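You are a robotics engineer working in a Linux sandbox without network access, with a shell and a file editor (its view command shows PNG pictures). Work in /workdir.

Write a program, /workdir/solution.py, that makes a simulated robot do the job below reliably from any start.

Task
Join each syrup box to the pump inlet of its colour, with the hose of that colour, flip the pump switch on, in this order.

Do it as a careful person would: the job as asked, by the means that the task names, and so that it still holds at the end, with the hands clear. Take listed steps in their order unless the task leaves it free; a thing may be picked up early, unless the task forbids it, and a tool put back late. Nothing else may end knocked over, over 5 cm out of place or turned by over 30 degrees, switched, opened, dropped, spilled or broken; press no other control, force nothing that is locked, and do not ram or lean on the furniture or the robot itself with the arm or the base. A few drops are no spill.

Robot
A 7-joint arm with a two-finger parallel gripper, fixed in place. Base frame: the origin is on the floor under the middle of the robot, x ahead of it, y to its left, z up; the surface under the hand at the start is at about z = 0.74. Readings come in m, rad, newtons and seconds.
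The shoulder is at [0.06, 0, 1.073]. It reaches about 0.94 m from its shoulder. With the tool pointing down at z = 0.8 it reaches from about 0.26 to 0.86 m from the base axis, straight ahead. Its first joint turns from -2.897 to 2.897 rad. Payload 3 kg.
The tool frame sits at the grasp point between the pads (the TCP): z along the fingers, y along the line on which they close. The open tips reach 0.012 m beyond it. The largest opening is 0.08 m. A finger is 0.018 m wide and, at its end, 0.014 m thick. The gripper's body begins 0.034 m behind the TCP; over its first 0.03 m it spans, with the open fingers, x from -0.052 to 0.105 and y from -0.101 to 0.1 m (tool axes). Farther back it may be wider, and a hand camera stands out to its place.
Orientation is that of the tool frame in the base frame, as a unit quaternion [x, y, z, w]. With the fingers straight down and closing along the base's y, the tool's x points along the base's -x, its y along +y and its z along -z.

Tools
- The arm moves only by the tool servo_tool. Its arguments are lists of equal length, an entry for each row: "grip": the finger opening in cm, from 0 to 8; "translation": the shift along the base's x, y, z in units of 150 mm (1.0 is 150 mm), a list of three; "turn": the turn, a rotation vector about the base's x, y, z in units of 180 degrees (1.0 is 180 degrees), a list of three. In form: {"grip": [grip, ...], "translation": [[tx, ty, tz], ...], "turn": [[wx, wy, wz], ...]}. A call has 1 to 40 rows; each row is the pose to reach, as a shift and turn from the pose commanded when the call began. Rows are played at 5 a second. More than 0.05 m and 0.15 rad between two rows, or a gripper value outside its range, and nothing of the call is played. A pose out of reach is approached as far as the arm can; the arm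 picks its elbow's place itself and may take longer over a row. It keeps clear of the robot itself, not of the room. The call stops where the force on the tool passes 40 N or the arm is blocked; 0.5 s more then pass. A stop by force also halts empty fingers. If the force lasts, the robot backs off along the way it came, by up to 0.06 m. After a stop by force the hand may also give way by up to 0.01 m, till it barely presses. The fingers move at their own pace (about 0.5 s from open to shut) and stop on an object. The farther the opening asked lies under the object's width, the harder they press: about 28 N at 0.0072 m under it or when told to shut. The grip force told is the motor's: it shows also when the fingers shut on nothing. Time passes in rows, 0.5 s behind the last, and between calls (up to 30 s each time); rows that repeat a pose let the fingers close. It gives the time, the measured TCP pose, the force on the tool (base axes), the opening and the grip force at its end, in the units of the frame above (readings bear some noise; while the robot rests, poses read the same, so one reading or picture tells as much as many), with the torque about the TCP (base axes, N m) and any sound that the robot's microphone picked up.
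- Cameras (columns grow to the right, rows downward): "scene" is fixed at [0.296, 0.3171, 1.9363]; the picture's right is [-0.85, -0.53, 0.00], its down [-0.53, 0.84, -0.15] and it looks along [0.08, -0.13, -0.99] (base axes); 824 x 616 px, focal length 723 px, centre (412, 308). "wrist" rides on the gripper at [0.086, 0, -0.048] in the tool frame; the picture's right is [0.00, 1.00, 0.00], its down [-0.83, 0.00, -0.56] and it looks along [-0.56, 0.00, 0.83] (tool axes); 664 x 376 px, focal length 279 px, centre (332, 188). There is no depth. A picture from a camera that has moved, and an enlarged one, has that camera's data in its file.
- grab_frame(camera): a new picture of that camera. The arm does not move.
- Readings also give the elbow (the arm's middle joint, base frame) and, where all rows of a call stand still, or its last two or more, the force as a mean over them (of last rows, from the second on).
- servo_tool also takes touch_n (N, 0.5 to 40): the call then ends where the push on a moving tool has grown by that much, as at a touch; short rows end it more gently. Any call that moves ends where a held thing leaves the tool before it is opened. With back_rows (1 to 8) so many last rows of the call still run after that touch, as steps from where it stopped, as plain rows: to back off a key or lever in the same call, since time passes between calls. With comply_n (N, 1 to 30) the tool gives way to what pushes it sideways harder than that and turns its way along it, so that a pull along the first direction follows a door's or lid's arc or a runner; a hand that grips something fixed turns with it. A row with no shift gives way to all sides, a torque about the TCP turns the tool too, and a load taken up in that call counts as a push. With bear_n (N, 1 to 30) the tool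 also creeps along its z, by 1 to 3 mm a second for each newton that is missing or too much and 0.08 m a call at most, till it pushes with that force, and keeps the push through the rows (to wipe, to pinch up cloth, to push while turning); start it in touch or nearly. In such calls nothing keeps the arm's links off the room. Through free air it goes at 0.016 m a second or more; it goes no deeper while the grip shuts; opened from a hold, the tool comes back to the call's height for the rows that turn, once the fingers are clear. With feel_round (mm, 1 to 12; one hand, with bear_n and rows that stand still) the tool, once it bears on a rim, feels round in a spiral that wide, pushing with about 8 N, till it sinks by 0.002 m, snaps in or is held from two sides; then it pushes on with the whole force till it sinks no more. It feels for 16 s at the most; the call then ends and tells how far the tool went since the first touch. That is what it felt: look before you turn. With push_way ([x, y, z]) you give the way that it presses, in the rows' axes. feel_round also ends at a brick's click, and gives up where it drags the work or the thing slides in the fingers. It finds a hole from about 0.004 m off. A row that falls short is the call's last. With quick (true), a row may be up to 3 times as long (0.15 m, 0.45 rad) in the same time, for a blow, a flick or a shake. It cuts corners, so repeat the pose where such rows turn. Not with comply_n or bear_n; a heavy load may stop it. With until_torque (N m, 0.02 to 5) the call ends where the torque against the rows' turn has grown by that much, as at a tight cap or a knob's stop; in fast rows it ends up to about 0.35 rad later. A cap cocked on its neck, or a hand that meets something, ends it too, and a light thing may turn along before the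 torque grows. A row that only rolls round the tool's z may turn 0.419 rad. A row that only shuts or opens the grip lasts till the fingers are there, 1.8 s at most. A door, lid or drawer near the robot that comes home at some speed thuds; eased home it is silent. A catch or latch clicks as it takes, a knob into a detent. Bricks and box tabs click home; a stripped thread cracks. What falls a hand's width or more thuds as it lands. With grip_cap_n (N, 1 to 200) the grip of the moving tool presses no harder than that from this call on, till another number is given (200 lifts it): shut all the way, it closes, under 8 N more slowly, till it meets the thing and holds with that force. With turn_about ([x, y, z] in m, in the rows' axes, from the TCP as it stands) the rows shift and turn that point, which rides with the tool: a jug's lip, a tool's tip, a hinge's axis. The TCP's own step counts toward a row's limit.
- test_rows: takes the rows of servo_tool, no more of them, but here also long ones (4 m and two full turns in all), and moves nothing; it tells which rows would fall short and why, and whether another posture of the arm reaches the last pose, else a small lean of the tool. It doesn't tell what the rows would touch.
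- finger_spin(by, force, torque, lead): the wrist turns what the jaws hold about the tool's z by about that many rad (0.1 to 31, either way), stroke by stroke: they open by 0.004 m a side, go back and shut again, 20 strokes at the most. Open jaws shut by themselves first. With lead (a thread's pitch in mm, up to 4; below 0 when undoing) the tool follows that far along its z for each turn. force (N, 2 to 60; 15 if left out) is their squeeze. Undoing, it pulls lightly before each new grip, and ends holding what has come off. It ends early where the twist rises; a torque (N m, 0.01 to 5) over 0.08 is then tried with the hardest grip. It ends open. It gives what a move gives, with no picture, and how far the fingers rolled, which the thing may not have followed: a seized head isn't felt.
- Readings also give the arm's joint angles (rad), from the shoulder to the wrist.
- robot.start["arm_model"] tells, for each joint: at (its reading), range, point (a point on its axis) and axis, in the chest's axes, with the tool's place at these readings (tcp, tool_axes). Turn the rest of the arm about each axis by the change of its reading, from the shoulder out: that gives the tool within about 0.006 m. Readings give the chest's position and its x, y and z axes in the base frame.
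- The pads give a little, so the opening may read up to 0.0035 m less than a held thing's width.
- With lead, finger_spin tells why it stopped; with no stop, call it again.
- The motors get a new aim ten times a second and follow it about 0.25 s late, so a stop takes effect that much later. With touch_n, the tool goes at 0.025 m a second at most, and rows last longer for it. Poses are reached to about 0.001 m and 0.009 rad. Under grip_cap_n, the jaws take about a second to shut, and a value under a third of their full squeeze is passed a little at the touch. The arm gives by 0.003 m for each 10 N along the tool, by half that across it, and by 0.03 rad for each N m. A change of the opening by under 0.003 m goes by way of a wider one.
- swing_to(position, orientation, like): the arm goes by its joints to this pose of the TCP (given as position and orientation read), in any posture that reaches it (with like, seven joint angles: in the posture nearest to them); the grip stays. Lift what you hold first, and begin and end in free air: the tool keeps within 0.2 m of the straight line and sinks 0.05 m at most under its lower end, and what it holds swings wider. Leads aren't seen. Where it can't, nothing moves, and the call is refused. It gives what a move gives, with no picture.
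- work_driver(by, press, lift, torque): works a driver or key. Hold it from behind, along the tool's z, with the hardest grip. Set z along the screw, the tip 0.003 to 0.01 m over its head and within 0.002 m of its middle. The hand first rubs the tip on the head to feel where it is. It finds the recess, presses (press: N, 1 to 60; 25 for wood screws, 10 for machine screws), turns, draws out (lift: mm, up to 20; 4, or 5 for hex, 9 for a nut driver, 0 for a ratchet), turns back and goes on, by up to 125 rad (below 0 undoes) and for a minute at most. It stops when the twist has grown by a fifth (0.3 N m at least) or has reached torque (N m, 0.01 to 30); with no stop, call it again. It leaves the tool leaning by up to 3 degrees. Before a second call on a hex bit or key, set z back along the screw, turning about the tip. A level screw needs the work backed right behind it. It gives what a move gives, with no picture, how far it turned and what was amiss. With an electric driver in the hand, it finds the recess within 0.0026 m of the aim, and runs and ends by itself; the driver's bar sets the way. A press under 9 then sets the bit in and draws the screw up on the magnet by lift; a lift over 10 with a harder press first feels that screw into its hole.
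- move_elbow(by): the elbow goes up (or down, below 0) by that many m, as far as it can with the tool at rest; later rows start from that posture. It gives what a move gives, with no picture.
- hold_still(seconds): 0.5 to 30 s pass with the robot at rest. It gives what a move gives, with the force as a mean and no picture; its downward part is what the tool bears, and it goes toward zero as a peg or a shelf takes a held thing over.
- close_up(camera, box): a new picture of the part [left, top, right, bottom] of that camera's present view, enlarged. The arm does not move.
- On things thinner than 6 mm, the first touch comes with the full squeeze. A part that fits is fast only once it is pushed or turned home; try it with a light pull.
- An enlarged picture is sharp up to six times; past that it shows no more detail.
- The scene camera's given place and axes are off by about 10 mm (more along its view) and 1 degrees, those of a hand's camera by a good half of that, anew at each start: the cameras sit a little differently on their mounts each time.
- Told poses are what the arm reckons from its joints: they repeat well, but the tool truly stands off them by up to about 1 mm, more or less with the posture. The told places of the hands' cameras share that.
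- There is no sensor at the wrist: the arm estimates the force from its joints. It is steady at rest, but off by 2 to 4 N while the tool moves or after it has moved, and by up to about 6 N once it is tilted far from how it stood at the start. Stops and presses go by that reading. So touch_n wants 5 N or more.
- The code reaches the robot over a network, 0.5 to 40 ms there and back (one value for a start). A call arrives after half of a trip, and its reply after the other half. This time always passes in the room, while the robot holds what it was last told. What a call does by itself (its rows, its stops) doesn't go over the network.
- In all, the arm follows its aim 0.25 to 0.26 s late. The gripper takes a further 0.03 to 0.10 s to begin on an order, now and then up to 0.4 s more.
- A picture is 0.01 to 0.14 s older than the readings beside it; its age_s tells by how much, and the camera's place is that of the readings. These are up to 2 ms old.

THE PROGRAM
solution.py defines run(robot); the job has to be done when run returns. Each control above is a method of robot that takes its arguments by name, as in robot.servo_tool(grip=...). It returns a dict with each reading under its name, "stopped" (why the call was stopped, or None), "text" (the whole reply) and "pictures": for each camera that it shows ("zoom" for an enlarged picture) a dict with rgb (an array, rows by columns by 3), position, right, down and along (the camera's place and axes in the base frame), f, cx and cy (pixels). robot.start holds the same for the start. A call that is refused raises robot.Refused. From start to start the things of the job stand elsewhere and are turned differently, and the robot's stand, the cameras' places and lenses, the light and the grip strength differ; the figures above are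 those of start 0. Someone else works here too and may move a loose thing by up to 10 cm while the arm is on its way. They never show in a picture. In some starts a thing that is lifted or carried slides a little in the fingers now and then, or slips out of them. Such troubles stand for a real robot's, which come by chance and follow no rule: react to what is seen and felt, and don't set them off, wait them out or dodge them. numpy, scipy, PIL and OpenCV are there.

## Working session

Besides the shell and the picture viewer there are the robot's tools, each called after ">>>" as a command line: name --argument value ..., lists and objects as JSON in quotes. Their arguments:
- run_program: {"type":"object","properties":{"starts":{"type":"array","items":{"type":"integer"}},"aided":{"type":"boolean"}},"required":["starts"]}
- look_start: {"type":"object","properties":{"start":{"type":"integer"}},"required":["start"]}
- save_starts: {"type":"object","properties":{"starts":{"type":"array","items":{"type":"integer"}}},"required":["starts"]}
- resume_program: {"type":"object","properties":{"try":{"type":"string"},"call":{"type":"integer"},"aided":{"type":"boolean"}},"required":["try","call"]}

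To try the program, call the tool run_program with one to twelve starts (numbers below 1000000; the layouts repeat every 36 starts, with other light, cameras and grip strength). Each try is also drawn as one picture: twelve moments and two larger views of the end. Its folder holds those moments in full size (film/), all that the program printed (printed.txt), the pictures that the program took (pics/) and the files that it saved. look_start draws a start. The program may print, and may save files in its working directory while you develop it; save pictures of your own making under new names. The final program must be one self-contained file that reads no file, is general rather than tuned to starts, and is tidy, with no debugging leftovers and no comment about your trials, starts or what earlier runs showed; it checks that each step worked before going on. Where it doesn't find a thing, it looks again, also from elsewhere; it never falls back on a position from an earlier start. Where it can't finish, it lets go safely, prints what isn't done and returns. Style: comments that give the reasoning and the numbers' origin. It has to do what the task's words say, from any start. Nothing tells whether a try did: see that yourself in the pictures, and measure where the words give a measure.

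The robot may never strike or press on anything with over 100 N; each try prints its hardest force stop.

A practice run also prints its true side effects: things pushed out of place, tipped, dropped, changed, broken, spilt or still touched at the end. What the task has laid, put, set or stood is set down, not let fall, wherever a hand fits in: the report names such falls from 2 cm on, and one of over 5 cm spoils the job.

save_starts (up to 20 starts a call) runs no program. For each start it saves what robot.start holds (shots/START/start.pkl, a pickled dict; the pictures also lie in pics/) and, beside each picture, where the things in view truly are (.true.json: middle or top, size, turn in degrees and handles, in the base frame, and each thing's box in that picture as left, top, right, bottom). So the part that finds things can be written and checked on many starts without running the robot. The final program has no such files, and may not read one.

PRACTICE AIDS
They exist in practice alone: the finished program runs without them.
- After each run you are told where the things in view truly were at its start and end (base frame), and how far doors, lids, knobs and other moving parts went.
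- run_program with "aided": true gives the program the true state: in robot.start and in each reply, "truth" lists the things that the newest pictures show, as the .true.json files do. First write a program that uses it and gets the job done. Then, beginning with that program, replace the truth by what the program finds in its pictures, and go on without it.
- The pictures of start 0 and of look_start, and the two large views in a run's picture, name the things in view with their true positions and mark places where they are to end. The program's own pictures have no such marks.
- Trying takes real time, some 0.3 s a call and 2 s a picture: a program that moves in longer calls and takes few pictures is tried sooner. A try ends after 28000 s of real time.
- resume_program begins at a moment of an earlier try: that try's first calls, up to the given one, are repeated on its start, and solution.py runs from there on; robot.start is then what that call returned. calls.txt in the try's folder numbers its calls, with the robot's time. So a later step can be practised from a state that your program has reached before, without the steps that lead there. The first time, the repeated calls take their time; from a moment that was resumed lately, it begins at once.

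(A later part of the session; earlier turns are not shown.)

```bash
cd /workdir && cat src/e_map.py src/f_station.py; tail -70 runs/043_start89/log.txt
```

```text
# -------------------------------------------------------------------------------------------- Plugs and hoses

class Plug:
    """The coloured body of a plug; its x axis points to the tip."""

    def __init__(self, centre, yaw, pitch=0.0):
        self.centre, self.yaw, self.pitch = np.array(centre, float), yaw, pitch
        self.axes = turn(UP, yaw) @ turn((0, -1, 0), pitch)

    def world(self, local):
        return np.asarray(local, float) @ self.axes.T + self.centre

    def borders(self, eye):
        """Where the body's colour ends as seen from over one end (the far rim, the near ferrule and the two
        sides): points, ways along the border and ways out of it, in the plug's axes."""
        x, y, z = (eye - self.centre) @ self.axes
        front, grazing = np.arctan2(z, y), np.arccos(BODY_RADIUS / np.hypot(y, z))
        axis, half, borders = np.array([-np.sign(x), 0, 0]), PLUG_HALF - 0.0005, []
        for angle in front + np.linspace(-1.1, 1.1, 11):
            spoke = np.array([0, np.cos(angle), np.sin(angle)])
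            borders += [(half * axis + BODY_RADIUS * spoke, np.cross(axis, spoke), axis),
                        (-half * axis + FERRULE_RADIUS * spoke, np.cross(axis, spoke), -axis)]
        for angle, x in grid([front - grazing, front + grazing], np.linspace(-0.012, 0.012, 11)):
            spoke = np.array([0, np.cos(angle), np.sin(angle)])
            borders.append((x * axis + BODY_RADIUS * spoke, axis, spoke))
        return np.swapaxes(borders, 0, 1)


def fit_plug(views, colour, plug):
    """Fits the plug's outline to close views, seeking each border within 7 mm at first and 1 mm at last.
    None unless over half of the 44 border points agree to 0.5 mm."""
    scales = [view.f / np.linalg.norm(plug.centre - view.origin) / 1000 for view in views]
    # In the hand's shadow orange passes for brown.
    kin = [LABELS[other] for other in HUES if HUES[other] == HUES[colour]]
    masks = [np.float32(np.isin(view.labels(int(2 * scale) | 1), kin)) for view, scale in zip(views, scales)]
    for span in (7.0, 5.0, 3.0, 1.5, 1.0):
        found = []
        for view, mask, scale in zip(views, masks, scales):
            points, along, out = plug.borders(view.origin)
            pixels = view.project(plug.world(points))
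            along, out = [view.project(plug.world(points + 1e-4 * way)) - pixels for way in (along, out)]
            normals = along[:, ::-1] * [1, -1] / np.linalg.norm(along, axis=1, keepdims=True)
            normals *= np.sign((normals * out).sum(1, keepdims=True))
            steps = np.linspace(-span, span, 57) * scale
            lines = pixels[:, None] + normals[:, None] * steps[:, None]
            inside = cv2.remap(mask, np.float32(lines - 0.5), None, cv2.INTER_LINEAR) > 0.5
            distance = np.where(inside[:, :-1] & ~inside[:, 1:], abs(steps[:-1]), np.inf)
            good = np.isfinite(distance.min(1))
            border = (lines[:, :-1] + lines[:, 1:])[good, distance[good].argmin(1)] / 2
            found.append((view, points[good], border, normals[good] / scale))

        def misfit(values):
            trial, height = Plug(values[:3], *values[3:]), values[2] - TABLE
            errors = [((view.project(trial.world(points)) - border) * normals).sum(1)
                      for view, points, border, normals in found]
            # Where the views leave it open, the plug lies level on the table, to within 4 mm and 0.2 rad.
            errors.append([(height - PLUG_RADIUS) / 0.004, trial.pitch / 0.2])
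            # The bright ferrule mirrors the body's colour, which would draw that end down into the table.
            sunk = max(BODY_RADIUS + PLUG_HALF * abs(trial.pitch) - height, 0)
            return np.r_[muted(np.concatenate(errors), span / 3), sunk / 0.002]

        fit = least_squares(misfit, [*plug.centre, plug.yaw, plug.pitch], x_scale=[1e-3] * 3 + [0.05] * 2, max_nfev=20)
        plug = Plug(fit.x[:3], *fit.x[3:])
    agreeing = (abs(fit.fun) < muted(0.5, span / 3)).sum() / len(views)
    DBG.log('fit', colour, np.round(fit.x[:3], 4), np.round(np.degrees(fit.x[3:]), 1), 'agree', agreeing)
    # A plug can slope only as far as its middle is off the table.
    slope = max(plug.centre[2] - TABLE - BODY_RADIUS, 0) / PLUG_HALF
    return Plug(plug.centre, plug.yaw, np.clip(plug.pitch, -slope, slope)) if agreeing > 22 else None


def find_edge(views, row):
    """The u of the table's front edge: the sharpest change along the row that both views put at the same place.
    Only what lies at the table's height does that."""
    depths, line = np.arange(-0.31, -0.17, 0.001), np.arange(-0.1, 0.1, 0.002)
    strengths = []
    for view in views:
        points = grid(depths, line + row.local(view.origin)[1], [TABLE]).reshape(len(depths), -1, 3)
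        profile = np.median(view.sample(view.image, row.world(points)), 1)
        strengths.append(np.linalg.norm(profile[4:] - profile[:-4], axis=1))
    return depths[2 + np.min(strengths, 0).argmax()]


class Sheet:
    """One picture laid flat on the table in 1 mm cells, each coloured cell at the height at which a second
    picture agrees with it."""
    CORNER, SHAPE = np.array([-0.29, -0.66]), (400, 1320)  # the whole table before the row, in its frame
    HEIGHTS = np.arange(0.004, 0.053, 0.004)               # from a hose on the table to one at the ports' height

    def __init__(self, views, labels, station):
        (view, other), row = views, station.row
        self.row = row
        u, v = (np.arange(count) / 1000 + corner for count, corner in zip(self.SHAPE, self.CORNER))
        flat = row.world(grid(u, v, [TABLE + PLUG_RADIUS])).reshape(*self.SHAPE, 3)
        self.labels = view.sample(labels[0], flat, cv2.INTER_NEAREST)
        self.labels[u < station.edge - 0.02] = UNSEEN
        cells = self.labels > BARE
        own, rays = self.labels[cells], flat[cells] - view.origin
        best, self.points = np.full(len(own), -np.inf), flat
        agreement, points = np.zeros(self.SHAPE, np.float32), flat[cells]
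        weight = cv2.blur(np.float32(cells), (11, 11))[cells]
        for height in self.HEIGHTS:
            level = view.origin + rays * (TABLE + height - view.origin[2]) / rays[:, 2:]
            seen = other.pick(labels[1], level)
            # A place that the other view has hidden counts half. Where heights tie, the table wins.
            agreement[cells] = np.where(seen == own, 1.0, 0.5 * (seen != BARE))
            score = cv2.blur(agreement, (11, 11))[cells] / weight - 5 * abs(height - PLUG_RADIUS)
            points[score > best], best = level[score > best], np.maximum(score, best)
        self.points[cells] = points
        self.labels[cells] = np.where(best > 0.25, own, UNSEEN)

    def pieces(self, colour):
        """Points on each unbroken piece of a hose, 2 mm apart."""
        # Colour fringes are under 3 mm wide, and specks smaller than a hose's cross-section.
        cells = cv2.morphologyEx(np.uint8(self.labels == LABELS[colour]), cv2.MORPH_OPEN, disc(3))
        count, parts, sizes, _ = cv2.connectedComponentsWithStats(cells)
        return [self.points[::2, ::2][parts[::2, ::2] == k] for k in range(1, count) if sizes[k, cv2.CC_STAT_AREA] > 50]

    def plugs(self, colour):
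        """A 13 mm disc fits into a plug of 16 by 30 mm, but not into the 8 mm hose."""
        cells = np.uint8(self.labels == LABELS[colour])
        thick = cv2.morphologyEx(cv2.morphologyEx(cells, cv2.MORPH_CLOSE, disc(5)), cv2.MORPH_OPEN, disc(13))
        count, parts = cv2.connectedComponents(thick)
        strand = self.points[(cells > 0) & (cv2.dilate(thick, disc(7)) == 0)][:, :2]
        for part in range(1, count):
            centre = self.points[(parts == part) & (cells > 0)].mean(0)
            spreads, axes = np.linalg.eigh(np.cov(self.row.axes[:2, :2] @ np.argwhere(parts == part).T / 1000))
            width, length = np.sqrt(12 * spreads)  # the sides of a rectangle with these variances
            if not (0.021 < length < 0.044 and 0.011 < width < 0.022 and centre[2] < TABLE + 0.026):
                continue
            # The hose leaves the rear end, past the bare 10 mm ferrule.
            ahead, astern = [(np.linalg.norm(strand - centre[:2] - way * 0.033 * axes[:, 1], axis=1) < 0.011).sum()
                             for way in (1, -1)]
            if max(ahead, astern) > 15 + 1.5 * min(ahead, astern):
                yield Plug(centre, bearing(axes[:, 1] * np.sign(astern - ahead)))


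def breaks_between(pieces):
    """The middles of the gaps in a hose. Another that crosses it at only 5 degrees hides 8 cm of it."""
    for one, other in combinations(pieces, 2):
        gaps, nearest = cKDTree(one[:, :2]).query(other[:, :2])
        if gaps.min() < 0.08:
            yield (one[nearest[gaps.argmin()]] + other[gaps.argmin()]) / 2


def hose_labels(view, station):
    """The colour of each pixel. The boxes and the pump bear the hoses' colours too, so they are blanked out."""
    labels = view.labels()
    for frame, near, far, half, top in station.solids():
        corners = frame.world(grid([near - 0.005, far], [-half - 0.004, half + 0.004], [TABLE, top + 0.004]))
        cv2.fillConvexPoly(labels, cv2.convexHull(np.clip(view.project(corners), -9e3, 9e3).astype(np.int32)), UNSEEN)
    return labels


def shows_lifted_hose(view, station):
    """Whether a hose has come up with the hand. It then looks 15 to 40 pixels thick. From cruising height only
    the plugs on the table look as thick, and they are under 70 pixels long."""
    labels = hose_labels(view, station)
    for label in LABELS.values():
        thick, broad = (cv2.morphologyEx(np.uint8(labels == label), cv2.MORPH_OPEN, disc(size)) for size in (15, 41))
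        sizes = cv2.connectedComponentsWithStats(thick - broad * thick)[2][1:]
        if (np.hypot(sizes[:, cv2.CC_STAT_WIDTH], sizes[:, cv2.CC_STAT_HEIGHT]) > 80).any():
            return True
    return False


class TableMap:
    """For each colour, points on its hose, the breaks in it and its free plugs, from two views."""

    def __init__(self, views, station):
        self.views = views
        labels = [hose_labels(view, station) for view in views]
        sheets = [Sheet(views[::way], labels[::way], station) for way in (1, -1)]
        self.hoses, self.breaks, self.plugs = {}, {}, {}
        for colour in HUES:
            first, second = (sheet.pieces(colour) for sheet in sheets)
            self.hoses[colour], self.plugs[colour] = np.vstack([np.zeros((0, 3)), *first, *second]), []
            self.breaks[colour] = [*breaks_between(first), *breaks_between(second)]
            for plug in (plug for sheet in sheets for plug in sheet.plugs(colour)):
                known = [other.centre for other in self.plugs[colour]]
                known += [station.ports[port].world([-0.025, 0, PORT_Z]) for port in station.seated]
                if all(np.linalg.norm(plug.centre - centre) > 0.02 for centre in known):
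                    self.plugs[colour].append(plug)
        self.others = {colour: cKDTree(np.concatenate([self.hoses[other] for other in HUES if other != colour])[:, :2])
                       for colour in HUES}

    def lengths(self, colour, root):
        """The length of hose from its root on, as a function of places on it."""
        nodes = np.unique(np.round(np.vstack([root, self.hoses[colour]])[:, :2] / 0.005), axis=0) * 0.005
        tree, hops = cKDTree(nodes), np.linalg.norm(nodes[:, None] - nodes, axis=-1)
        # Long hops count for more, so a hidden stretch is bridged only where no way leads round.
        order, before = dijkstra(hops * (1 + hops / 0.012), indices=tree.query(root[:2])[1], return_predecessors=True)
        lengths = np.zeros(len(nodes))
        for k in np.argsort(order)[1:]:
            lengths[k] = lengths[before[k]] + hops[k, before[k]]
        return lambda points: lengths[tree.query(points[..., :2])[1]]

    def room(self, colour, poses, shape):
        """How far a flat shape that rides with each pose stays from the hoses of other colours, up to 4 cm."""
        points = (spun(shape, poses[..., 3]) + poses[..., None, :3])[..., :2]
        return np.minimum(self.others[colour].query(points, distance_upper_bound=0.04)[0].min(-1), 0.04)


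# --------------------------------------------------------------------------------------- Measuring the station

class Station:
    """What is known of the pump and the boxes. A port is (colour, "inlet" or "box"); its frame lies under its
    middle with x into it."""

    def __init__(self, row):
        self.row, self.pump, self.edge = row, row, None
        self.ports, self.slots, self.seated = {}, {}, set()

    def place_pump(self, frame):
        self.pump = frame
        self.ports.update({(colour, "inlet"): Frame(frame.world([0, slot, 0]), frame.yaw)
                           for colour, slot in self.slots.items()})

    def solids(self, plugs=False):
        """Blocks, each as (frame, near end, far end, half width, top)."""
        solids = [(self.pump, 0, PUMP_DEPTH, PUMP_HALF, PUMP_TOP)]
        solids += [(face, 0, BOX_DEPTH, BOX_HALF, BOX_TOP) for (_, kind), face in self.ports.items() if kind == "box"]
        if plugs:
            # A joined plug stands out by its body, its ferrule and a stiff bit of hose.
            solids += [(self.ports[port], -0.045, 0, 0.009, PORT_Z + 0.009) for port in self.seated]
        return solids

    def gap(self, points, plugs=True):
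        gap = np.inf
        for frame, near, far, half, top in self.solids(plugs):
            u, v, z = np.moveaxis(frame.local(points), -1, 0)
            gap = np.minimum(gap, np.maximum(np.maximum(near - u, u - far), np.maximum(abs(v) - half, z - top)))
        return gap

    def clearance(self, poses, plugs=True):
        return self.gap(hand_at(poses[..., :3], attitude(poses)), plugs).min(-1)

    def pose(self, u, v, z, yaw, tilt):
        """A pose given in the row's frame, with its angles in degrees."""
        return pose_at(self.row.world([u, v, z]), self.row.yaw + np.radians(yaw), np.radians(tilt))

    def anchor(self, colour):
        """The kind of port in which this hose is already joined, or None."""
        return next((kind for kind in ("inlet", "box") if (colour, kind) in self.seated), None)

    def side_of(self, colour):
        return np.sign(self.row.local(self.ports[colour, "box"].origin)[1])

    def colours(self, side):
        return [colour for colour, kind in self.ports if kind == "box" and self.side_of(colour) == side]

    def unfinished(self, fewest, side):
        """The colours of one side whose hoses have at least so many free ends."""
        return [colour for colour in self.colours(side)
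                if sum((colour, kind) not in self.seated for kind in ("inlet", "box")) >= fewest]


class Eyes:
    """The hand camera, with its white and its true place on the mount once they are measured."""

    def __init__(self, robot, arm):
        self.robot, self.arm = robot, arm
        self.white, self.mount = None, np.zeros(6)
< truncated lines 263-274 >
....told_origin = pose[:3] + attitude(pose) @ self.lens_origin
        lens.told_axes = attitude(pose) @ self.lens_axes
        lens.remount(self.mount)
        pixels = lens.project(np.atleast_2d(points))
        spare = margin * lens.f / np.linalg.norm(np.atleast_2d(points).mean(0) - lens.origin)
        size = lens.size * np.clip(((np.ptp(pixels, axis=0) + 2 * spare) / lens.size).max(), 0.2, 1)
        corner = np.clip((pixels.max(0) + pixels.min(0) - size) / 2, 0, lens.size - size)
        reply = self.robot.close_up(camera="wrist", box=[int(x) for x in (*corner, *(corner + size))])
        return View(reply["pictures"]["zoom"], self.white, self.mount)


def locate_row(robot, eyes, looks):
    """The arm moves and both cameras look again at least so many times, and for as long as the arm hides too much
    of the row for half the full score."""
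    views = [View(picture) for picture in robot.start["pictures"].values()]
    for done, azimuth in enumerate(np.radians([0, 45, -45, 0])):
        score, row = find_row(views)
        if score > 1.2 and done >= looks:
            return row
        eyes.arm.go(pose_at(0.4 * heading(azimuth) + 1.2 * UP, azimuth, 0.0))
        views += [eyes.look(), View(robot.grab_frame(camera="scene")["pictures"]["scene"])]
    raise Trouble("the pump and the boxes were not found")


def sight_inlets(eyes, pump, doubt=0.05):
    """The rings that one view shows so far before or behind the pump's front, each as (view, colour, frame, pixels).
    Two more than six are sought, as a glint or the nearest box's ring may pass for one."""
    view = eyes.look_at(pump.world([[0, -PUMP_HALF, PORT_Z], [0, PUMP_HALF, PORT_Z]]), 0.035)
    rings = find_rings(view, pump, INLET_RING, (-doubt, doubt), (-0.15, 0.15), count=8)
    return [(view, *ring) for ring in rings if ring[0] and len(ring[2]) > 35]


def centre_row(eyes, station):
    """A slanting scene camera mistakes the boxes' fronts for their tops, and may put the row 6 cm off. It is moved
    to the middle of the clearest ring of each colour, seen with an upright hand, whose fingers then hide none."""
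    eyes.arm.go_near(station.pose(-0.09, 0, 0.97, 0, 0))
    centres = {colour: face.origin for _, colour, face, _ in sight_inlets(eyes, station.row, 0.1)[::-1]}
    DBG.log('centre', {c: np.round(station.row.local(p)[:2] * 1e3).tolist() for c, p in centres.items()})
    if len(centres) < 3:
        raise Trouble("the pump is not where it was seen")
    station.row = station.pump = Frame(np.median(list(centres.values()), 0), station.row.yaw)


def fit_pump(sightings, slots, guess, mount, leeway):
    """The pump's frame and the camera's mount that best explain the rings, or None if they miss by over 0.4 mm.
    The mount may change by about the leeway in m, and by twice that in rad."""
    def misfit(values):
        pump, errors = Frame(values[6:8], values[8]), [(values[:6] - mount) / np.repeat([leeway, 2 * leeway], 3)]
        for view, colour, _, pixels in sightings:
            view.remount(values[:6])
            errors.append(ring_misfit(view, pixels, Frame(pump.world([0, slots[colour], 0]), pump.yaw), INLET_RING))
        return np.concatenate(errors)

    fit = least_squares(misfit, np.r_[mount, guess.origin[:2], guess.yaw], loss="soft_l1", f_scale=0.3, x_scale=1e-3)
    DBG.log('cal', len(sightings), np.round(fit.x[:3] * 1e3, 1), np.round(np.degrees(fit.x[3:6]), 2), fit.x[6:], np.median(abs(fit.fun)))
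    return (Frame(fit.x[6:8], fit.x[8]), fit.x[:6]) if np.median(abs(fit.fun)) < 0.4 else None


def calibrate(eyes, station, aside):
    """The camera is told some 6 mm and 0.6 degrees off, and a plug must meet its port within about 1 mm. So the
    camera's mount and the pump's place are fitted together to the inlets' rings, seen from four unlike poses."""
    row, sightings, centres = station.row, [], {}
    for u, v, *rest in ((-0.07, 0, 0.97, 0, -15), (-0.12, -0.1, 0.95, 40, 5), (-0.12, 0.1, 0.95, -40, 5),
                        (-0.10, 0, 0.86, 0, 15)):
        eyes.arm.go_near(station.pose(u, v + aside, *rest))
        if eyes.white is None:
            view = eyes.look()
            table = row.world(grid(np.linspace(-0.19, -0.06, 20), np.linspace(-0.25, 0.25, 50), [TABLE]))
            eyes.white = np.median(view.sample(view.rgb, table), 0)
        sightings += sight_inlets(eyes, row)
    for colour in HUES:
        # An inlet is where most sightings of its colour agree to 2 cm, and in doubt nearest to the pump's middle.
        found = np.reshape([face.origin for _, seen, face, _ in sightings if seen == colour], (-1, 3))
        support = (np.linalg.norm(found[:, None] - found, axis=-1) < 0.02).sum(1)
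        if not (support > 1).any():
            raise Trouble("not all inlets were found")
        centres[colour] = found[np.argmax(support - np.linalg.norm(found - row.origin, axis=1))]
    sightings = [one for one in sightings if np.linalg.norm(one[2].origin - centres[one[1]]) < 0.02]
    station.slots = dict(zip(sorted(HUES, key=lambda colour: row.local(centres[colour])[1]), INLET_SLOTS))
    guess = Frame(np.mean(list(centres.values()), 0), row.yaw)
    fitted = fit_pump(sightings, station.slots, guess, np.zeros(6), 0.01)
    if fitted is None:
        raise Trouble("the inlets do not fit one pump")
    station.row, eyes.mount = fitted
    station.place_pump(station.row)


def measure_pump(eyes, station):
    """The pump is loose, so a hose can drag it. Three rings are enough to place it anew."""
    pump = station.pump
    eyes.arm.go_near(pose_at(pump.world([-0.07, 0, 0.97]), pump.yaw, np.radians(-15)))
    sightings = [one for one in sight_inlets(eyes, pump)
                 if abs(pump.local(one[2].origin)[1] - station.slots[one[1]]) < 0.03]
    fitted = len(sightings) >= 3 and fit_pump(sightings, station.slots, pump, eyes.mount, 1e-6)
    if fitted:
        station.place_pump(fitted[0])


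def measure_boxes(eyes, station, side):
    """Finds the three spouts on one side of the pump, from up to three places. The boxes are loose, so each is
    sought up to 11 cm out of line and askew."""
    row, found = station.row, {}
    for u, v, z in ((-0.12, 0.26, 0.95), (-0.16, 0.33, 0.95), (-0.09, 0.2, 0.94)):
        eyes.arm.go_near(station.pose(u, side * v, z, 0, 10))
        view = eyes.look_at(row.world([[0, side * 0.15, PORT_Z], [0, side * 0.45, PORT_Z]]), 0.03)
        for colour, face, pixels in find_rings(view, row, BOX_RING, (-0.11, 0.03), sorted((side * 0.14, side * 0.48)),
                                               side * np.radians([0, 20]), count=4):
            if colour and colour not in found and len(pixels) > 35:
                fit = least_squares(lambda p: ring_misfit(view, pixels, Frame(p[:2], p[2]), BOX_RING),
                                    [*face.origin[:2], face.yaw], loss="soft_l1", f_scale=0.2, x_scale=1e-3)
                if np.median(abs(fit.fun)) < 0.3:
                    found[colour] = Frame(fit.x[:2], fit.x[2])
                DBG.log('box', colour, len(pixels), np.round(row.local([*fit.x[:2], 0])[:2], 4), 'yaw %.1f' % np.degrees(fit.x[2] - row.yaw), 'med %.2f' % np.median(abs(fit.fun)))
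        station.ports.update({(colour, "box"): face for colour, face in found.items()})
        # A joined plug may hide its ring.
        joined = {colour for colour in station.colours(side) if (colour, "box") in station.seated}
        if len(joined.union(found)) >= 3:
            return
    raise Trouble("not all boxes were found")


def survey(eyes, station, side, aside):
    """Maps one half of the table. From 0.3 m up a view spans 0.7 m of it, and the two views lie apart both along
    and across the row, so that a hose in any direction shows its height."""
    views = []
    places = [station.pose(-0.17, side * (0.14 + aside), 1.03, 0, -13),
              station.pose(-0.08, side * (0.28 + aside), 1.03, 0, -25)]
    for pose in sorted(places, key=lambda pose: np.linalg.norm(pose[:3] - eyes.arm.aim[:3])):
        eyes.arm.go_near(pose)
        views.append(eyes.look())
    if station.edge is None:
        station.edge = find_edge(views, station.row)
        DBG.log('edge', station.edge)
    table = TableMap(views, station)
    DBG.map(table, station)
    return table


  t378.1 [0.1798, -0.3911, 0.7541] [-40.6, -0.0, 0.1] F [-0.5, 0.6, -0.1] w 0.026 q [-1.2, 0.4, -0.0, 2.6, 0.1, 0.1, -0.6]   
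  t379.0 [0.1798, -0.3911, 0.7698] [-40.6, -0.0, 0.1] F [1.7, -0.8, -1.3] w 0.026 q [-1.2, 0.3, -0.0, 2.7, 0.1, 0.2, -0.6]   
  t380.0 [0.1798, -0.3911, 0.7699] [-40.6, -0.0, 0.1] F [1.7, -0.9, -1.3] w 0.0598 q [-1.2, 0.3, -0.0, 2.7, 0.1, 0.2, -0.6]   
  t387.3 [0.1795, -0.3908, 0.9399] [-40.6, -0.0, 0.1] F [3.0, -0.3, -0.3] w 0.0598 q [-1.2, -0.2, -0.1, 2.7, -0.0, 0.7, -0.5]   
swing [-1.1  0.1 -0.   2.  -0.1  1.5 -0.3] margin 1.03
  t389.4 [0.2578, -0.4426, 1.0299] [-44.7, -24.9, 0.1] F [1.0, 0.7, -0.8] w 0.0598 q [-1.1, 0.1, -0.0, 2.0, -0.1, 1.5, -0.3]   
swing [-0.9 -0.4  0.   2.5 -0.   1.2 -0.1] margin 0.50
  t391.1 [0.2925, -0.2793, 1.0297] [-44.8, -12.9, -0.2] F [1.5, 0.2, -1.0] w 0.0598 q [-0.8, -0.4, -0.0, 2.5, -0.0, 1.2, -0.1]   
MAP m016
pick? ('orange', 'box') [-180. -505.  749.] yaw -88 facing -40  clear 0.059 beside 0.040 0
pick? ('orange', 'inlet') [ -81. -185.  747.] yaw 53 facing 64  clear 0.004 beside 0.040 0
shift? ('orange', 'inlet') seen cost 2.1 plug [ -81. -185.] 53 to [-141. -185.] 78 grip [-103. -207.] 46 0 z13 to [-151. -214.] 71
MOVE ('orange', 'inlet')
swing [-1.  -0.1 -0.   2.6 -0.   0.7 -1. ] margin 0.34
  t394.6 [0.2934, -0.3744, 0.9401] [0.8, -0.1, 0.1] F [1.4, 1.7, 0.6] w 0.0598 q [-1.0, -0.1, -0.1, 2.6, -0.0, 0.7, -1.0]   
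  t396.1 [0.2937, -0.3752, 0.8132] [0.7, -0.1, 0.1] F [0.8, -0.3, 2.1] w 0.026 q [-0.9, 0.2, -0.1, 2.6, 0.0, 0.3, -1.1]   
  t397.0 [0.2938, -0.375, 0.7734] [0.8, -0.1, 0.1] F [1.5, 1.0, 0.0] w 0.026 q [-1.0, 0.4, -0.0, 2.6, 0.1, 0.2, -1.1]   
  t399.0 [0.2929, -0.3745, 0.7532] [0.8, -0.1, 0.1] F [2.0, -0.4, 0.9] w 0.026 q [-1.0, 0.4, -0.0, 2.5, 0.1, 0.2, -1.1]   
  t399.9 [0.2929, -0.3744, 0.7533] [0.8, -0.1, 0.1] F [2.1, -0.3, 1.1] w 0.0074 q [-1.0, 0.4, -0.0, 2.5, 0.1, 0.2, -1.1]   
  t401.9 [0.2795, -0.3676, 0.7727] [8.3, -0.1, 0.0] F [2.4, -0.4, 0.6] w 0.0074 q [-1.0, 0.4, -0.0, 2.6, 0.0, 0.2, -1.2]   
  t403.8 [0.2535, -0.3456, 0.7727] [25.5, 0.1, 0.2] F [1.0, -1.1, -0.8] w 0.0074 q [-1.1, 0.3, 0.0, 2.7, -0.1, 0.1, -1.5]   
  t405.7 [0.2542, -0.3456, 0.7538] [25.5, 0.0, 0.1] F [1.1, -0.3, 0.5] w 0.0074 q [-1.1, 0.4, 0.0, 2.7, -0.1, 0.1, -1.4]   
  t406.7 [0.2542, -0.3456, 0.7538] [26.0, 0.0, 0.1] F [0.5, 0.0, 0.3] w 0.0264 q [-1.1, 0.4, 0.0, 2.7, -0.1, 0.1, -1.4]   
  t407.6 [0.2536, -0.3455, 0.7697] [26.0, 0.1, 0.2] F [1.2, 0.6, 0.2] w 0.0264 q [-1.1, 0.3, 0.0, 2.7, -0.1, 0.1, -1.5]   
  t408.6 [0.2536, -0.3456, 0.7697] [26.0, 0.1, 0.2] F [1.2, 0.2, 0.3] w 0.0605 q [-1.1, 0.3, 0.0, 2.7, -0.1, 0.1, -1.5]   
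  t415.9 [0.2538, -0.3453, 0.9409] [26.0, 0.0, 0.1] F [0.5, -0.3, -1.9] w 0.0605 q [-1.2, -0.2, 0.1, 2.7, 0.0, 0.7, -1.5]   
swing [-0.9 -0.4  0.   2.5 -0.   1.2 -0.1] margin 0.50
  t418.8 [0.2927, -0.28, 1.0298] [-44.7, -12.9, -0.1] F [2.0, 0.5, -1.0] w 0.0605 q [-0.8, -0.4, -0.0, 2.5, -0.0, 1.2, -0.1]   
swing [-1.1  0.1 -0.   2.  -0.1  1.5 -0.3] margin 1.03
  t420.7 [0.2574, -0.4426, 1.0295] [-45.0, -25.0, -0.1] F [1.3, 2.1, -0.4] w 0.0605 q [-0.9, 0.1, -0.2, 2.0, -0.1, 1.4, -0.3]   
MAP m017
pick? ('orange', 'box') [-191. -533.  749.] yaw -97 facing -46  clear 0.062 beside 0.040 0
pick? ('orange', 'inlet') [-153. -181.  750.] yaw 89 facing 102  clear 0.052 beside 0.040 0
JOIN ('orange', 'inlet')
swing [-1.1 -0.2 -0.   2.7  0.1  0.5 -0.5] margin 0.36
  t423.5 [0.2439, -0.3998, 0.9496] [-44.6, 10.0, -0.1] F [1.5, 0.0, 1.2] w 0.0605 q [-1.1, -0.2, -0.0, 2.7, 0.1, 0.5, -0.5]   
box yellow 60 [-0.0009 -0.172 ] yaw -0.1 med 0.04
box orange 60 [-0.0009 -0.2621] yaw -0.0 med 0.07
box green 60 [-0.0112 -0.36  ] yaw -7.0 med 0.07
swing [-1.1 -0.2 -0.   2.7  0.4  0.8 -2.2] margin 0.25
  t427.2 [0.267, -0.3295, 0.9406] [44.1, 19.7, 0.1] F [1.9, -0.4, 0.9] w 0.0605 q [-1.0, -0.2, -0.1, 2.7, 0.4, 0.8, -2.2]   
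  t428.3 [0.2661, -0.3294, 0.8708] [44.6, 20.0, -0.2] F [1.4, 1.2, 0.9] w 0.0264 q [-1.0, -0.0, -0.1, 2.7, 0.6, 0.7, -2.3]   
  t429.5 [0.2669, -0.3293, 0.8005] [44.6, 20.0, -0.2] F [2.2, 0.2, 2.0] w 0.0264 q [-1.0, 0.2, -0.1, 2.6, 0.8, 0.5, -2.5]   
fit orange [ 0.2764 -0.3209  0.749 ] [44.2 -1.3] agree 38.5
  t430.6 [0.2673, -0.329, 0.7762] [44.2, 18.6, -0.1] F [2.1, 0.8, 0.0] w 0.0264 q [-1.0, 0.3, -0.0, 2.6, 0.8, 0.4, -2.6]   
  t432.5 [0.2677, -0.3294, 0.7567] [44.2, 18.6, -0.1] F [0.4, -0.7, 1.8] w 0.0264 q [-1.0, 0.4, 0.0, 2.6, 0.9, 0.4, -2.6]   
  t433.5 [0.2677, -0.3294, 0.7567] [44.2, 18.6, -0.1] F [0.2, -1.0, 1.6] w 0.0146 q [-1.0, 0.4, 0.0, 2.6, 0.9, 0.4, -2.6]   
  t435.0 [0.2675, -0.329, 0.8348] [44.2, 18.6, -0.1] F [0.8, 0.3, 0.2] w 0.0146 q [-1.0, 0.1, -0.1, 2.7, 0.6, 0.6, -2.4]   
  t436.8 [0.356, -0.2954, 0.8394] [-0.4, 15.5, 1.1] F [1.1, 0.9, 0.7] w 0.0146 q [-0.5, 0.1, -0.2, 2.7, 1.0, 0.3, -1.6]   
  t439.0 [0.4443, -0.2618, 0.8445] [-44.6, 20.2, -0.1] F [2.3, -1.1, 2.1] w 0.0143 q [-0.0, 0.3, -0.4, 2.6, 1.1, -0.1, -0.7]   
aim ('orange', 'inlet') 39 [ 0.1 -0.5 -0. ] 36
  t441.2 [0.4659, -0.2832, 0.7926] [-44.5, 20.2, 0.0] F [1.3, -1.3, 2.2] w 0.0146 q [-0.6, 0.5, 0.2, 2.4, 1.3, -0.2, -1.0]   
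  t443.2 [0.473, -0.2904, 0.7918] [-44.5, 20.0, -0.0] F [-1.2, 3.2, -0.9] w 0.0146 q [-0.4, 0.5, 0.0, 2.4, 1.3, -0.2, -0.9]   
  t443.9 [0.4737, -0.2908, 0.7919] [-44.6, 19.9, 0.1] F [-3.9, 4.0, 0.4] w 0.0146 q [-0.4, 0.5, 0.0, 2.4, 1.3, -0.1, -0.9]   
  t444.7 [0.4745, -0.2918, 0.792] [-44.5, 19.8, 0.0] F [-6.8, 9.2, 0.4] w 0.0146 q [-0.4, 0.5, -0.0, 2.4, 1.3, -0.1, -0.9]   
  t445.4 [0.4753, -0.2922, 0.792] [-44.5, 19.9, 0.0] F [-8.0, 10.3, 1.9] w 0.0146 q [-0.4, 0.5, -0.0, 2.4, 1.3, -0.1, -0.9]   
  t446.1 [0.4769, -0.2939, 0.7922] [-44.6, 19.7, 0.1] F [-6.3, 8.8, 1.5] w 0.0146 q [-0.4, 0.5, -0.0, 2.4, 1.2, -0.1, -0.9]   
  t446.9 [0.4781, -0.2949, 0.7921] [-44.5, 19.9, 0.1] F [-7.7, 9.7, 3.0] w 0.0146 q [-0.4, 0.5, -0.1, 2.4, 1.2, -0.1, -0.9]  snap 
  t447.6 [0.4781, -0.295, 0.7921] [-44.6, 19.7, 0.1] F [2.1, 0.3, 0.7] w 0.0146 q [-0.4, 0.5, -0.1, 2.4, 1.2, -0.1, -0.9]   
  t448.9 [0.4781, -0.295, 0.7922] [-44.6, 19.7, 0.1] F [1.3, -0.7, -0.2] w 0.0236 q [-0.4, 0.5, -0.1, 2.4, 1.2, -0.1, -0.9]   
SEATED ('orange', 'inlet')
  t455.4 [0.4726, -0.2887, 0.9396] [-44.6, 19.7, 0.1] F [1.2, 0.0, -0.4] w 0.0236 q [1.0, 0.2, -1.5, 2.6, 0.4, 0.2, -0.1]   
swing [-0.9 -0.4  0.   2.5 -0.   1.2 -0.1] margin 0.50
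  t459.1 [0.2926, -0.2802, 1.0299] [-44.9, -13.1, 0.1] F [1.7, 0.7, 0.7] w 0.0236 q [-0.8, -0.4, -0.0, 2.5, -0.0, 1.2, -0.1]   
swing [-1.1  0.1 -0.   2.  -0.1  1.5 -0.3] margin 1.03
  t461.0 [0.2577, -0.4427, 1.0304] [-44.6, -24.9, -0.1] F [1.4, 1.2, -0.7] w 0.0236 q [-0.9, 0.1, -0.2, 2.0, -0.1, 1.4, -0.3]   
MAP m019
burden ('yellow', 'box') 0.73
burden ('orange', 'box') 0.0
burden ('green', 'box') 0.0
```

```bash
cd /workdir && cat src/b_row.py src/dbg.py
```

```text
def find_row(views):
    """The row's rough frame, with a score of 2.5 at best. Seen from above, the row is a dark pump between
    two runs of cardboard with coloured labels along their front; that pattern is tried at every place and yaw."""
    step, reach = 0.01, 1.3
    line = np.arange(-reach, reach, step)
    plane = grid(line, line, [0.0]).reshape(len(line), len(line), 3)
    maps = np.zeros((3, len(line), len(line)), np.float32)
    for view in views:
        card = cv2.inRange(view.hsv, *np.transpose(CARDBOARD)).astype(np.float32) / 255
        label = np.float32((view.labels() > BARE) & (view.hsv[..., 1] > 0.4)) * (1 - card)
        dark = ((view.hsv[..., 2] < 0.6) & (view.hsv[..., 1] < 0.3)).astype(np.float32)
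        for k, (mask, z) in enumerate(((card, BOX_TOP), (label, BOX_TOP), (dark, PUMP_TOP))):
            maps[k] = np.maximum(maps[k], view.sample(cv2.blur(mask, (5, 5)), plane + z * UP))
    patch = np.arange(-45, 46) * step
    patch = grid(patch, patch, [0.0]).reshape(91, 91, 3)
    best = (-np.inf, None)
    for yaw in np.radians(np.arange(-180, 180, 2)):
        u, v, _ = np.moveaxis(Frame((0, 0), yaw).local(patch), -1, 0)
        boxes = (abs(v) > PUMP_HALF) & (abs(v) < ROW_HALF)
        card = boxes & (u > LABEL_DEPTH) & (u < BOX_DEPTH)
        label = boxes & (u > 0) & (u < LABEL_DEPTH)
        # The last 4 cm of the pump's top carry white caps.
        pump = (abs(v) < PUMP_HALF) & (u > 0) & (u < PUMP_DEPTH - 0.04)
        share = [m / m.sum() for m in (card, label, pump)]
        kernels = (share[0] - 0.5 * share[1] - share[2], share[1] - share[0], 0.5 * share[2])
        score = sum(cv2.filter2D(m, -1, k.astype(np.float32), borderType=cv2.BORDER_CONSTANT)
                    for m, k in zip(maps, kernels))
        # The ports face the robot and lie within its reach.
        ahead = plane @ heading(yaw)
        score[(ahead < 0.3) | (np.linalg.norm(plane, axis=-1) > 1.0)] = -np.inf
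        at = np.unravel_index(score.argmax(), score.shape)
        if score[at] > best[0]:
            best = (score[at], Frame(plane[at], yaw))
    return best


def circle(radius, count):
    """Points on a circle in a port's face."""
    angles = np.arange(count) * 2 * np.pi / count
    return radius * np.stack([0 * angles, np.cos(angles), np.sin(angles)], -1)


def find_rings(view, face, radius, depth, side, turns=(0.0,), count=1):
    """The clearest white rings within these spans of depth and side from a face, each as (the colour inside it,
    its frame, pixels on its line)."""
    scale = view.f / np.linalg.norm(face.world([0, np.mean(side), PORT_Z]) - view.origin)
    # What is white and under 4 mm wide, blurred by 1 mm so that a search in steps of 1.5 to 2 mm cannot miss it.
    lines = cv2.morphologyEx(view.image.min(-1), cv2.MORPH_TOPHAT, disc(max(int(0.004 * scale) | 1, 5)))
    soft = cv2.GaussianBlur(np.minimum(lines / 0.2, 1), (0, 0), 0.001 * scale)
    centres = face.world(grid(np.arange(*depth, 0.002), np.arange(*side, 0.0015), [PORT_Z]))
    yaws, scores = face.yaw + np.array(turns), []
    for yaw in yaws:
        # Unlike lettering, a ring has no white just inside or outside it.
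        around = [view.sample(soft, centres[:, None] + circle(share * radius, points) @ turn(UP, yaw).T).mean(1)
                  for share, points in ((1.0, 24), (0.7, 12), (1.25, 12))]
        scores.append(around[0] - 0.5 * (around[1] + around[2]))
    yaws, scores = yaws[np.argmax(scores, 0)], np.max(scores, 0)
    pixels, rings = view.project(centres), []
    while len(rings) < count and scores.max() > 0.08:
        best = scores.argmax()
        ring = Frame(centres[best], yaws[best])
        hue, saturation, value = np.median(
            view.sample(view.hsv, ring.world(circle(0.7 * radius, 24) + PORT_Z * UP), cv2.INTER_NEAREST), 0)
        label = label_of(hue, saturation * value)
        colour = next((colour for colour in HUES if LABELS[colour] == label), None)
        rings.append((colour, ring, ring_pixels(view, lines, ring, radius)))
        scores[np.linalg.norm(pixels - pixels[best], axis=1) < 1.4 * radius * scale] = 0
    return rings


def ring_pixels(view, lines, face, radius):
    """The middle of the white line on each of 60 spokes, left out where it is hidden or is not one thin line."""
    centre = face.world(PORT_Z * UP)
    radii = radius + np.linspace(-0.0035, 0.0035, 57)
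    spokes = circle(1.0, 60) @ face.axes.T
    profiles = view.sample(lines, centre + spokes[:, None] * radii[:, None])
    peak = profiles.max(1, keepdims=True)
    weight = np.maximum(profiles - 0.6 * peak, 0) + 1e-9
    at = weight @ radii / weight.sum(1)
    spread = np.sqrt(np.maximum(weight @ radii ** 2 / weight.sum(1) - at ** 2, 0))
    good = (peak[:, 0] > 0.06) & (spread < 0.0006)
    return view.project(centre + spokes * at[:, None])[good]


def ring_misfit(view, pixels, face, radius, z=PORT_Z):
    """By how many mm the pixels miss a ring on this face. On the true ring they miss by 0.1 to 0.2 mm."""
    centre = face.world(z * UP)
    return 1000 * (np.linalg.norm(view.on_plane(pixels, centre, face.axes[:, 0]) - centre, axis=1) - radius)


import pickle as _pk
class DBG:
    n = 0
    rings = []
    verbose = True
    @staticmethod
    def arm(a):
        l = a.reply
        if DBG.verbose:
            p = a.pose
            DBG.log('  t%.1f' % l['t'], np.round(p[:3], 4).tolist(), np.round(np.degrees(p[3:]), 1).tolist(), 'F', l['wrist_force'], 'w', l['gripper_width'], 'q', np.round(l['joint angles'], 1).tolist(), (l['stopped'] or '')[:75], l.get('heard', ''), l.get('the tool went since the first touch', ''), *[v for k, v in l.items() if 'out of reach' in k])
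    @staticmethod
    def log(*a):
        with open('log.txt', 'a') as f: print(*a, file=f)
    @staticmethod
    def save(name, obj):
        _pk.dump(obj, open('d%03d_%s.pkl' % (DBG.n, name), 'wb')); DBG.n += 1


def _dbgdraw(table, station):
    cols = {'red': (0, 0, 255), 'brown': (30, 60, 110), 'orange': (0, 140, 255), 'yellow': (0, 220, 220), 'green': (0, 170, 0), 'blue': (255, 80, 0)}
    row = station.row; v = table.views[0]
    side = np.sign(np.mean([row.local(w.origin)[1] for w in table.views]))
    v0 = 0.58 if side > 0 else 0.2
    pts = row.world(grid(0.03 - np.arange(330) / 1000, v0 - np.arange(780) / 1000, [0.748])).reshape(330, 780, 3)
    real = np.clip(v.sample(v.image, pts)[..., ::-1] * 190, 0, 255).astype(np.uint8)
    im = np.full((330, 780, 3), 235, np.uint8); im[int((0.03 - station.edge) * 1000):] = 170
    def cell(p):
        l = row.local(p); return int((v0 - l[1]) * 1000), int((0.03 - l[0]) * 1000)
    for c in LABELS:
        for p in table.hoses[c]:
            w = min(max(p[2] - 0.75, 0) / 0.05, 0.7); x, y = cell(p)
            if 0 <= x < 779 and 0 <= y < 329: im[y:y + 2, x:x + 2] = np.array(cols[c]) * (1 - w) + 235 * w
    for c in LABELS:
        for p in table.plugs[c]:
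            cv2.arrowedLine(im, cell(p.centre), cell(p.centre + 0.035 * heading(p.yaw)), (0, 0, 0), 2)
            cv2.putText(im, '%d' % round((p.centre[2] - TABLE) * 1000), cell(p.centre + 0.012 * row.axes[:, 0]), 0, 0.45, (0, 0, 0), 1)
    for f in station.ports.values(): cv2.line(im, cell(f.world([0, -0.015, 0])), cell(f.world([0, 0.015, 0])), (0, 0, 0), 2)
    DBG.cell = cell
    return real, im
def _dbgmap(table, station):
    DBG.last = 'm%03d.png' % DBG.n; DBG.pair = _dbgdraw(table, station); v = table.views[0]
    cv2.imwrite(DBG.last, np.hstack(DBG.pair))
    DBG.log('MAP m%03d' % DBG.n)
    DBG.save('map', ([dict(rgb=v.rgb, position=v.told_origin, right=v.told_axes[:, 0], down=v.told_axes[:, 1], along=v.told_axes[:, 2], f=v.f, cx=v.centre[0], cy=v.centre[1]) for v in table.views], v.white, DBG.eyes.mount, (station.row.origin, station.row.yaw), station.edge, {k: (f.origin, f.yaw) for k, f in station.ports.items()}, set(station.seated)))
DBG.map = _dbgmap


def _dbghand(job, name):
    P = job.robot.close_up(camera='wrist', box=[249, 270, 415, 364])['pictures']['zoom']
    cv2.imwrite('h%03d_%s.png' % (DBG.n, name), P['rgb'][::2, ::2, ::-1]); DBG.n += 1
DBG.hand = _dbghand



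def _dbgboth(job, name):
    P = job.robot.grab_frame(camera='wrist')['pictures']['wrist']['rgb']
    sc = View(job.robot.start['pictures']['scene']); c = sc.project(job.arm.aim[:3] * [1, 1, 0] + 0.78 * UP)
    x, y = int(np.clip(c[0] - 165, 0, 824 - 330)), int(np.clip(c[1] - 123, 0, 616 - 247))
    Q = job.robot.close_up(camera='scene', box=[x, y, x + 330, y + 247])['pictures']['zoom']['rgb']
    cv2.imwrite('b%03d_%s.jpg' % (DBG.n, name), np.hstack([P, cv2.resize(Q, (503, 376))])[..., ::-1]); DBG.n += 1
DBG.both = _dbgboth

DBG.notes = {}
DBG.note = lambda way, *a: DBG.notes.__setitem__(id(way), (way, a))
DBG.plans = lambda p: None
DBG.trouble = lambda: DBG.log('TROUBLE', __import__('sys').exc_info()[1])
DBG.end = lambda job: print(dict(Counter(job.arm.sounds)))
def _dbgshift(st, cost, way):
    end, centre, yaw = DBG.notes[id(way)][1]; DBG.notes.clear()
    row = st.row; L = lambda p: np.round(row.local(p[:3])[:2] * 1e3); A = lambda a: round(np.degrees(wrap(a - row.yaw)))
    grip, goal = way[0], way[-1]
    DBG.log('fetch?' if len(way) > 5 else 'shift?', end.port, 'seen' if end.seen else 'GUESS', 'cost %.1f' % cost, 'plug', L(end.plug.centre), A(end.plug.yaw), 'to', L(centre), A(yaw), 'grip', L(grip), A(grip[3]), round(np.degrees(grip[4])), 'z%.0f' % ((grip[2] - TABLE) * 1e3), 'to', L(goal), A(goal[3]))
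    if hasattr(DBG, 'pair'):
        im = DBG.pair[0]
        cv2.arrowedLine(im, DBG.cell(grip[:3]), DBG.cell(goal[:3]), (255, 0, 255), 1)
        cv2.line(im, DBG.cell(grip[:3] + 0.026 * heading(grip[3] + np.pi / 2)), DBG.cell(grip[:3] - 0.026 * heading(grip[3] + np.pi / 2)), (255, 0, 255), 2)
        cv2.arrowedLine(im, DBG.cell(centre), DBG.cell(centre + 0.03 * heading(yaw)), (255, 255, 0), 2)
        cv2.imwrite(DBG.last, np.hstack(DBG.pair))
DBG.shift = _dbgshift

def _dbgfit(views, plug, fitted):
    ims = []
    for v in views:
        im = np.clip(v.image[..., ::-1] * 200, 0, 255).astype(np.uint8).copy()
        p = fitted or plug
        for q in v.project(p.world(p.borders(v.origin)[0])): cv2.circle(im, (int(q[0]), int(q[1])), 1, (0, 255, 0) if fitted else (255, 0, 255), -1)
        ims.append(im[:, 144:520])
    cv2.imwrite('f%03d.jpg' % DBG.n, np.hstack(ims)); DBG.n += 1
DBG.fit = _dbgfit

DBG.hand = DBG.both = lambda *a: None
_arm0 = DBG.arm
def _arm1(a):
    _arm0(a)
    if 'passed its limit' in (a.reply['stopped'] or ''):
        import traceback
        DBG.log('FORCE', a.reply['stopped'], [(f.name, f.lineno) for f in traceback.extract_stack()[-9:-2]])
DBG.arm = _arm1
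```

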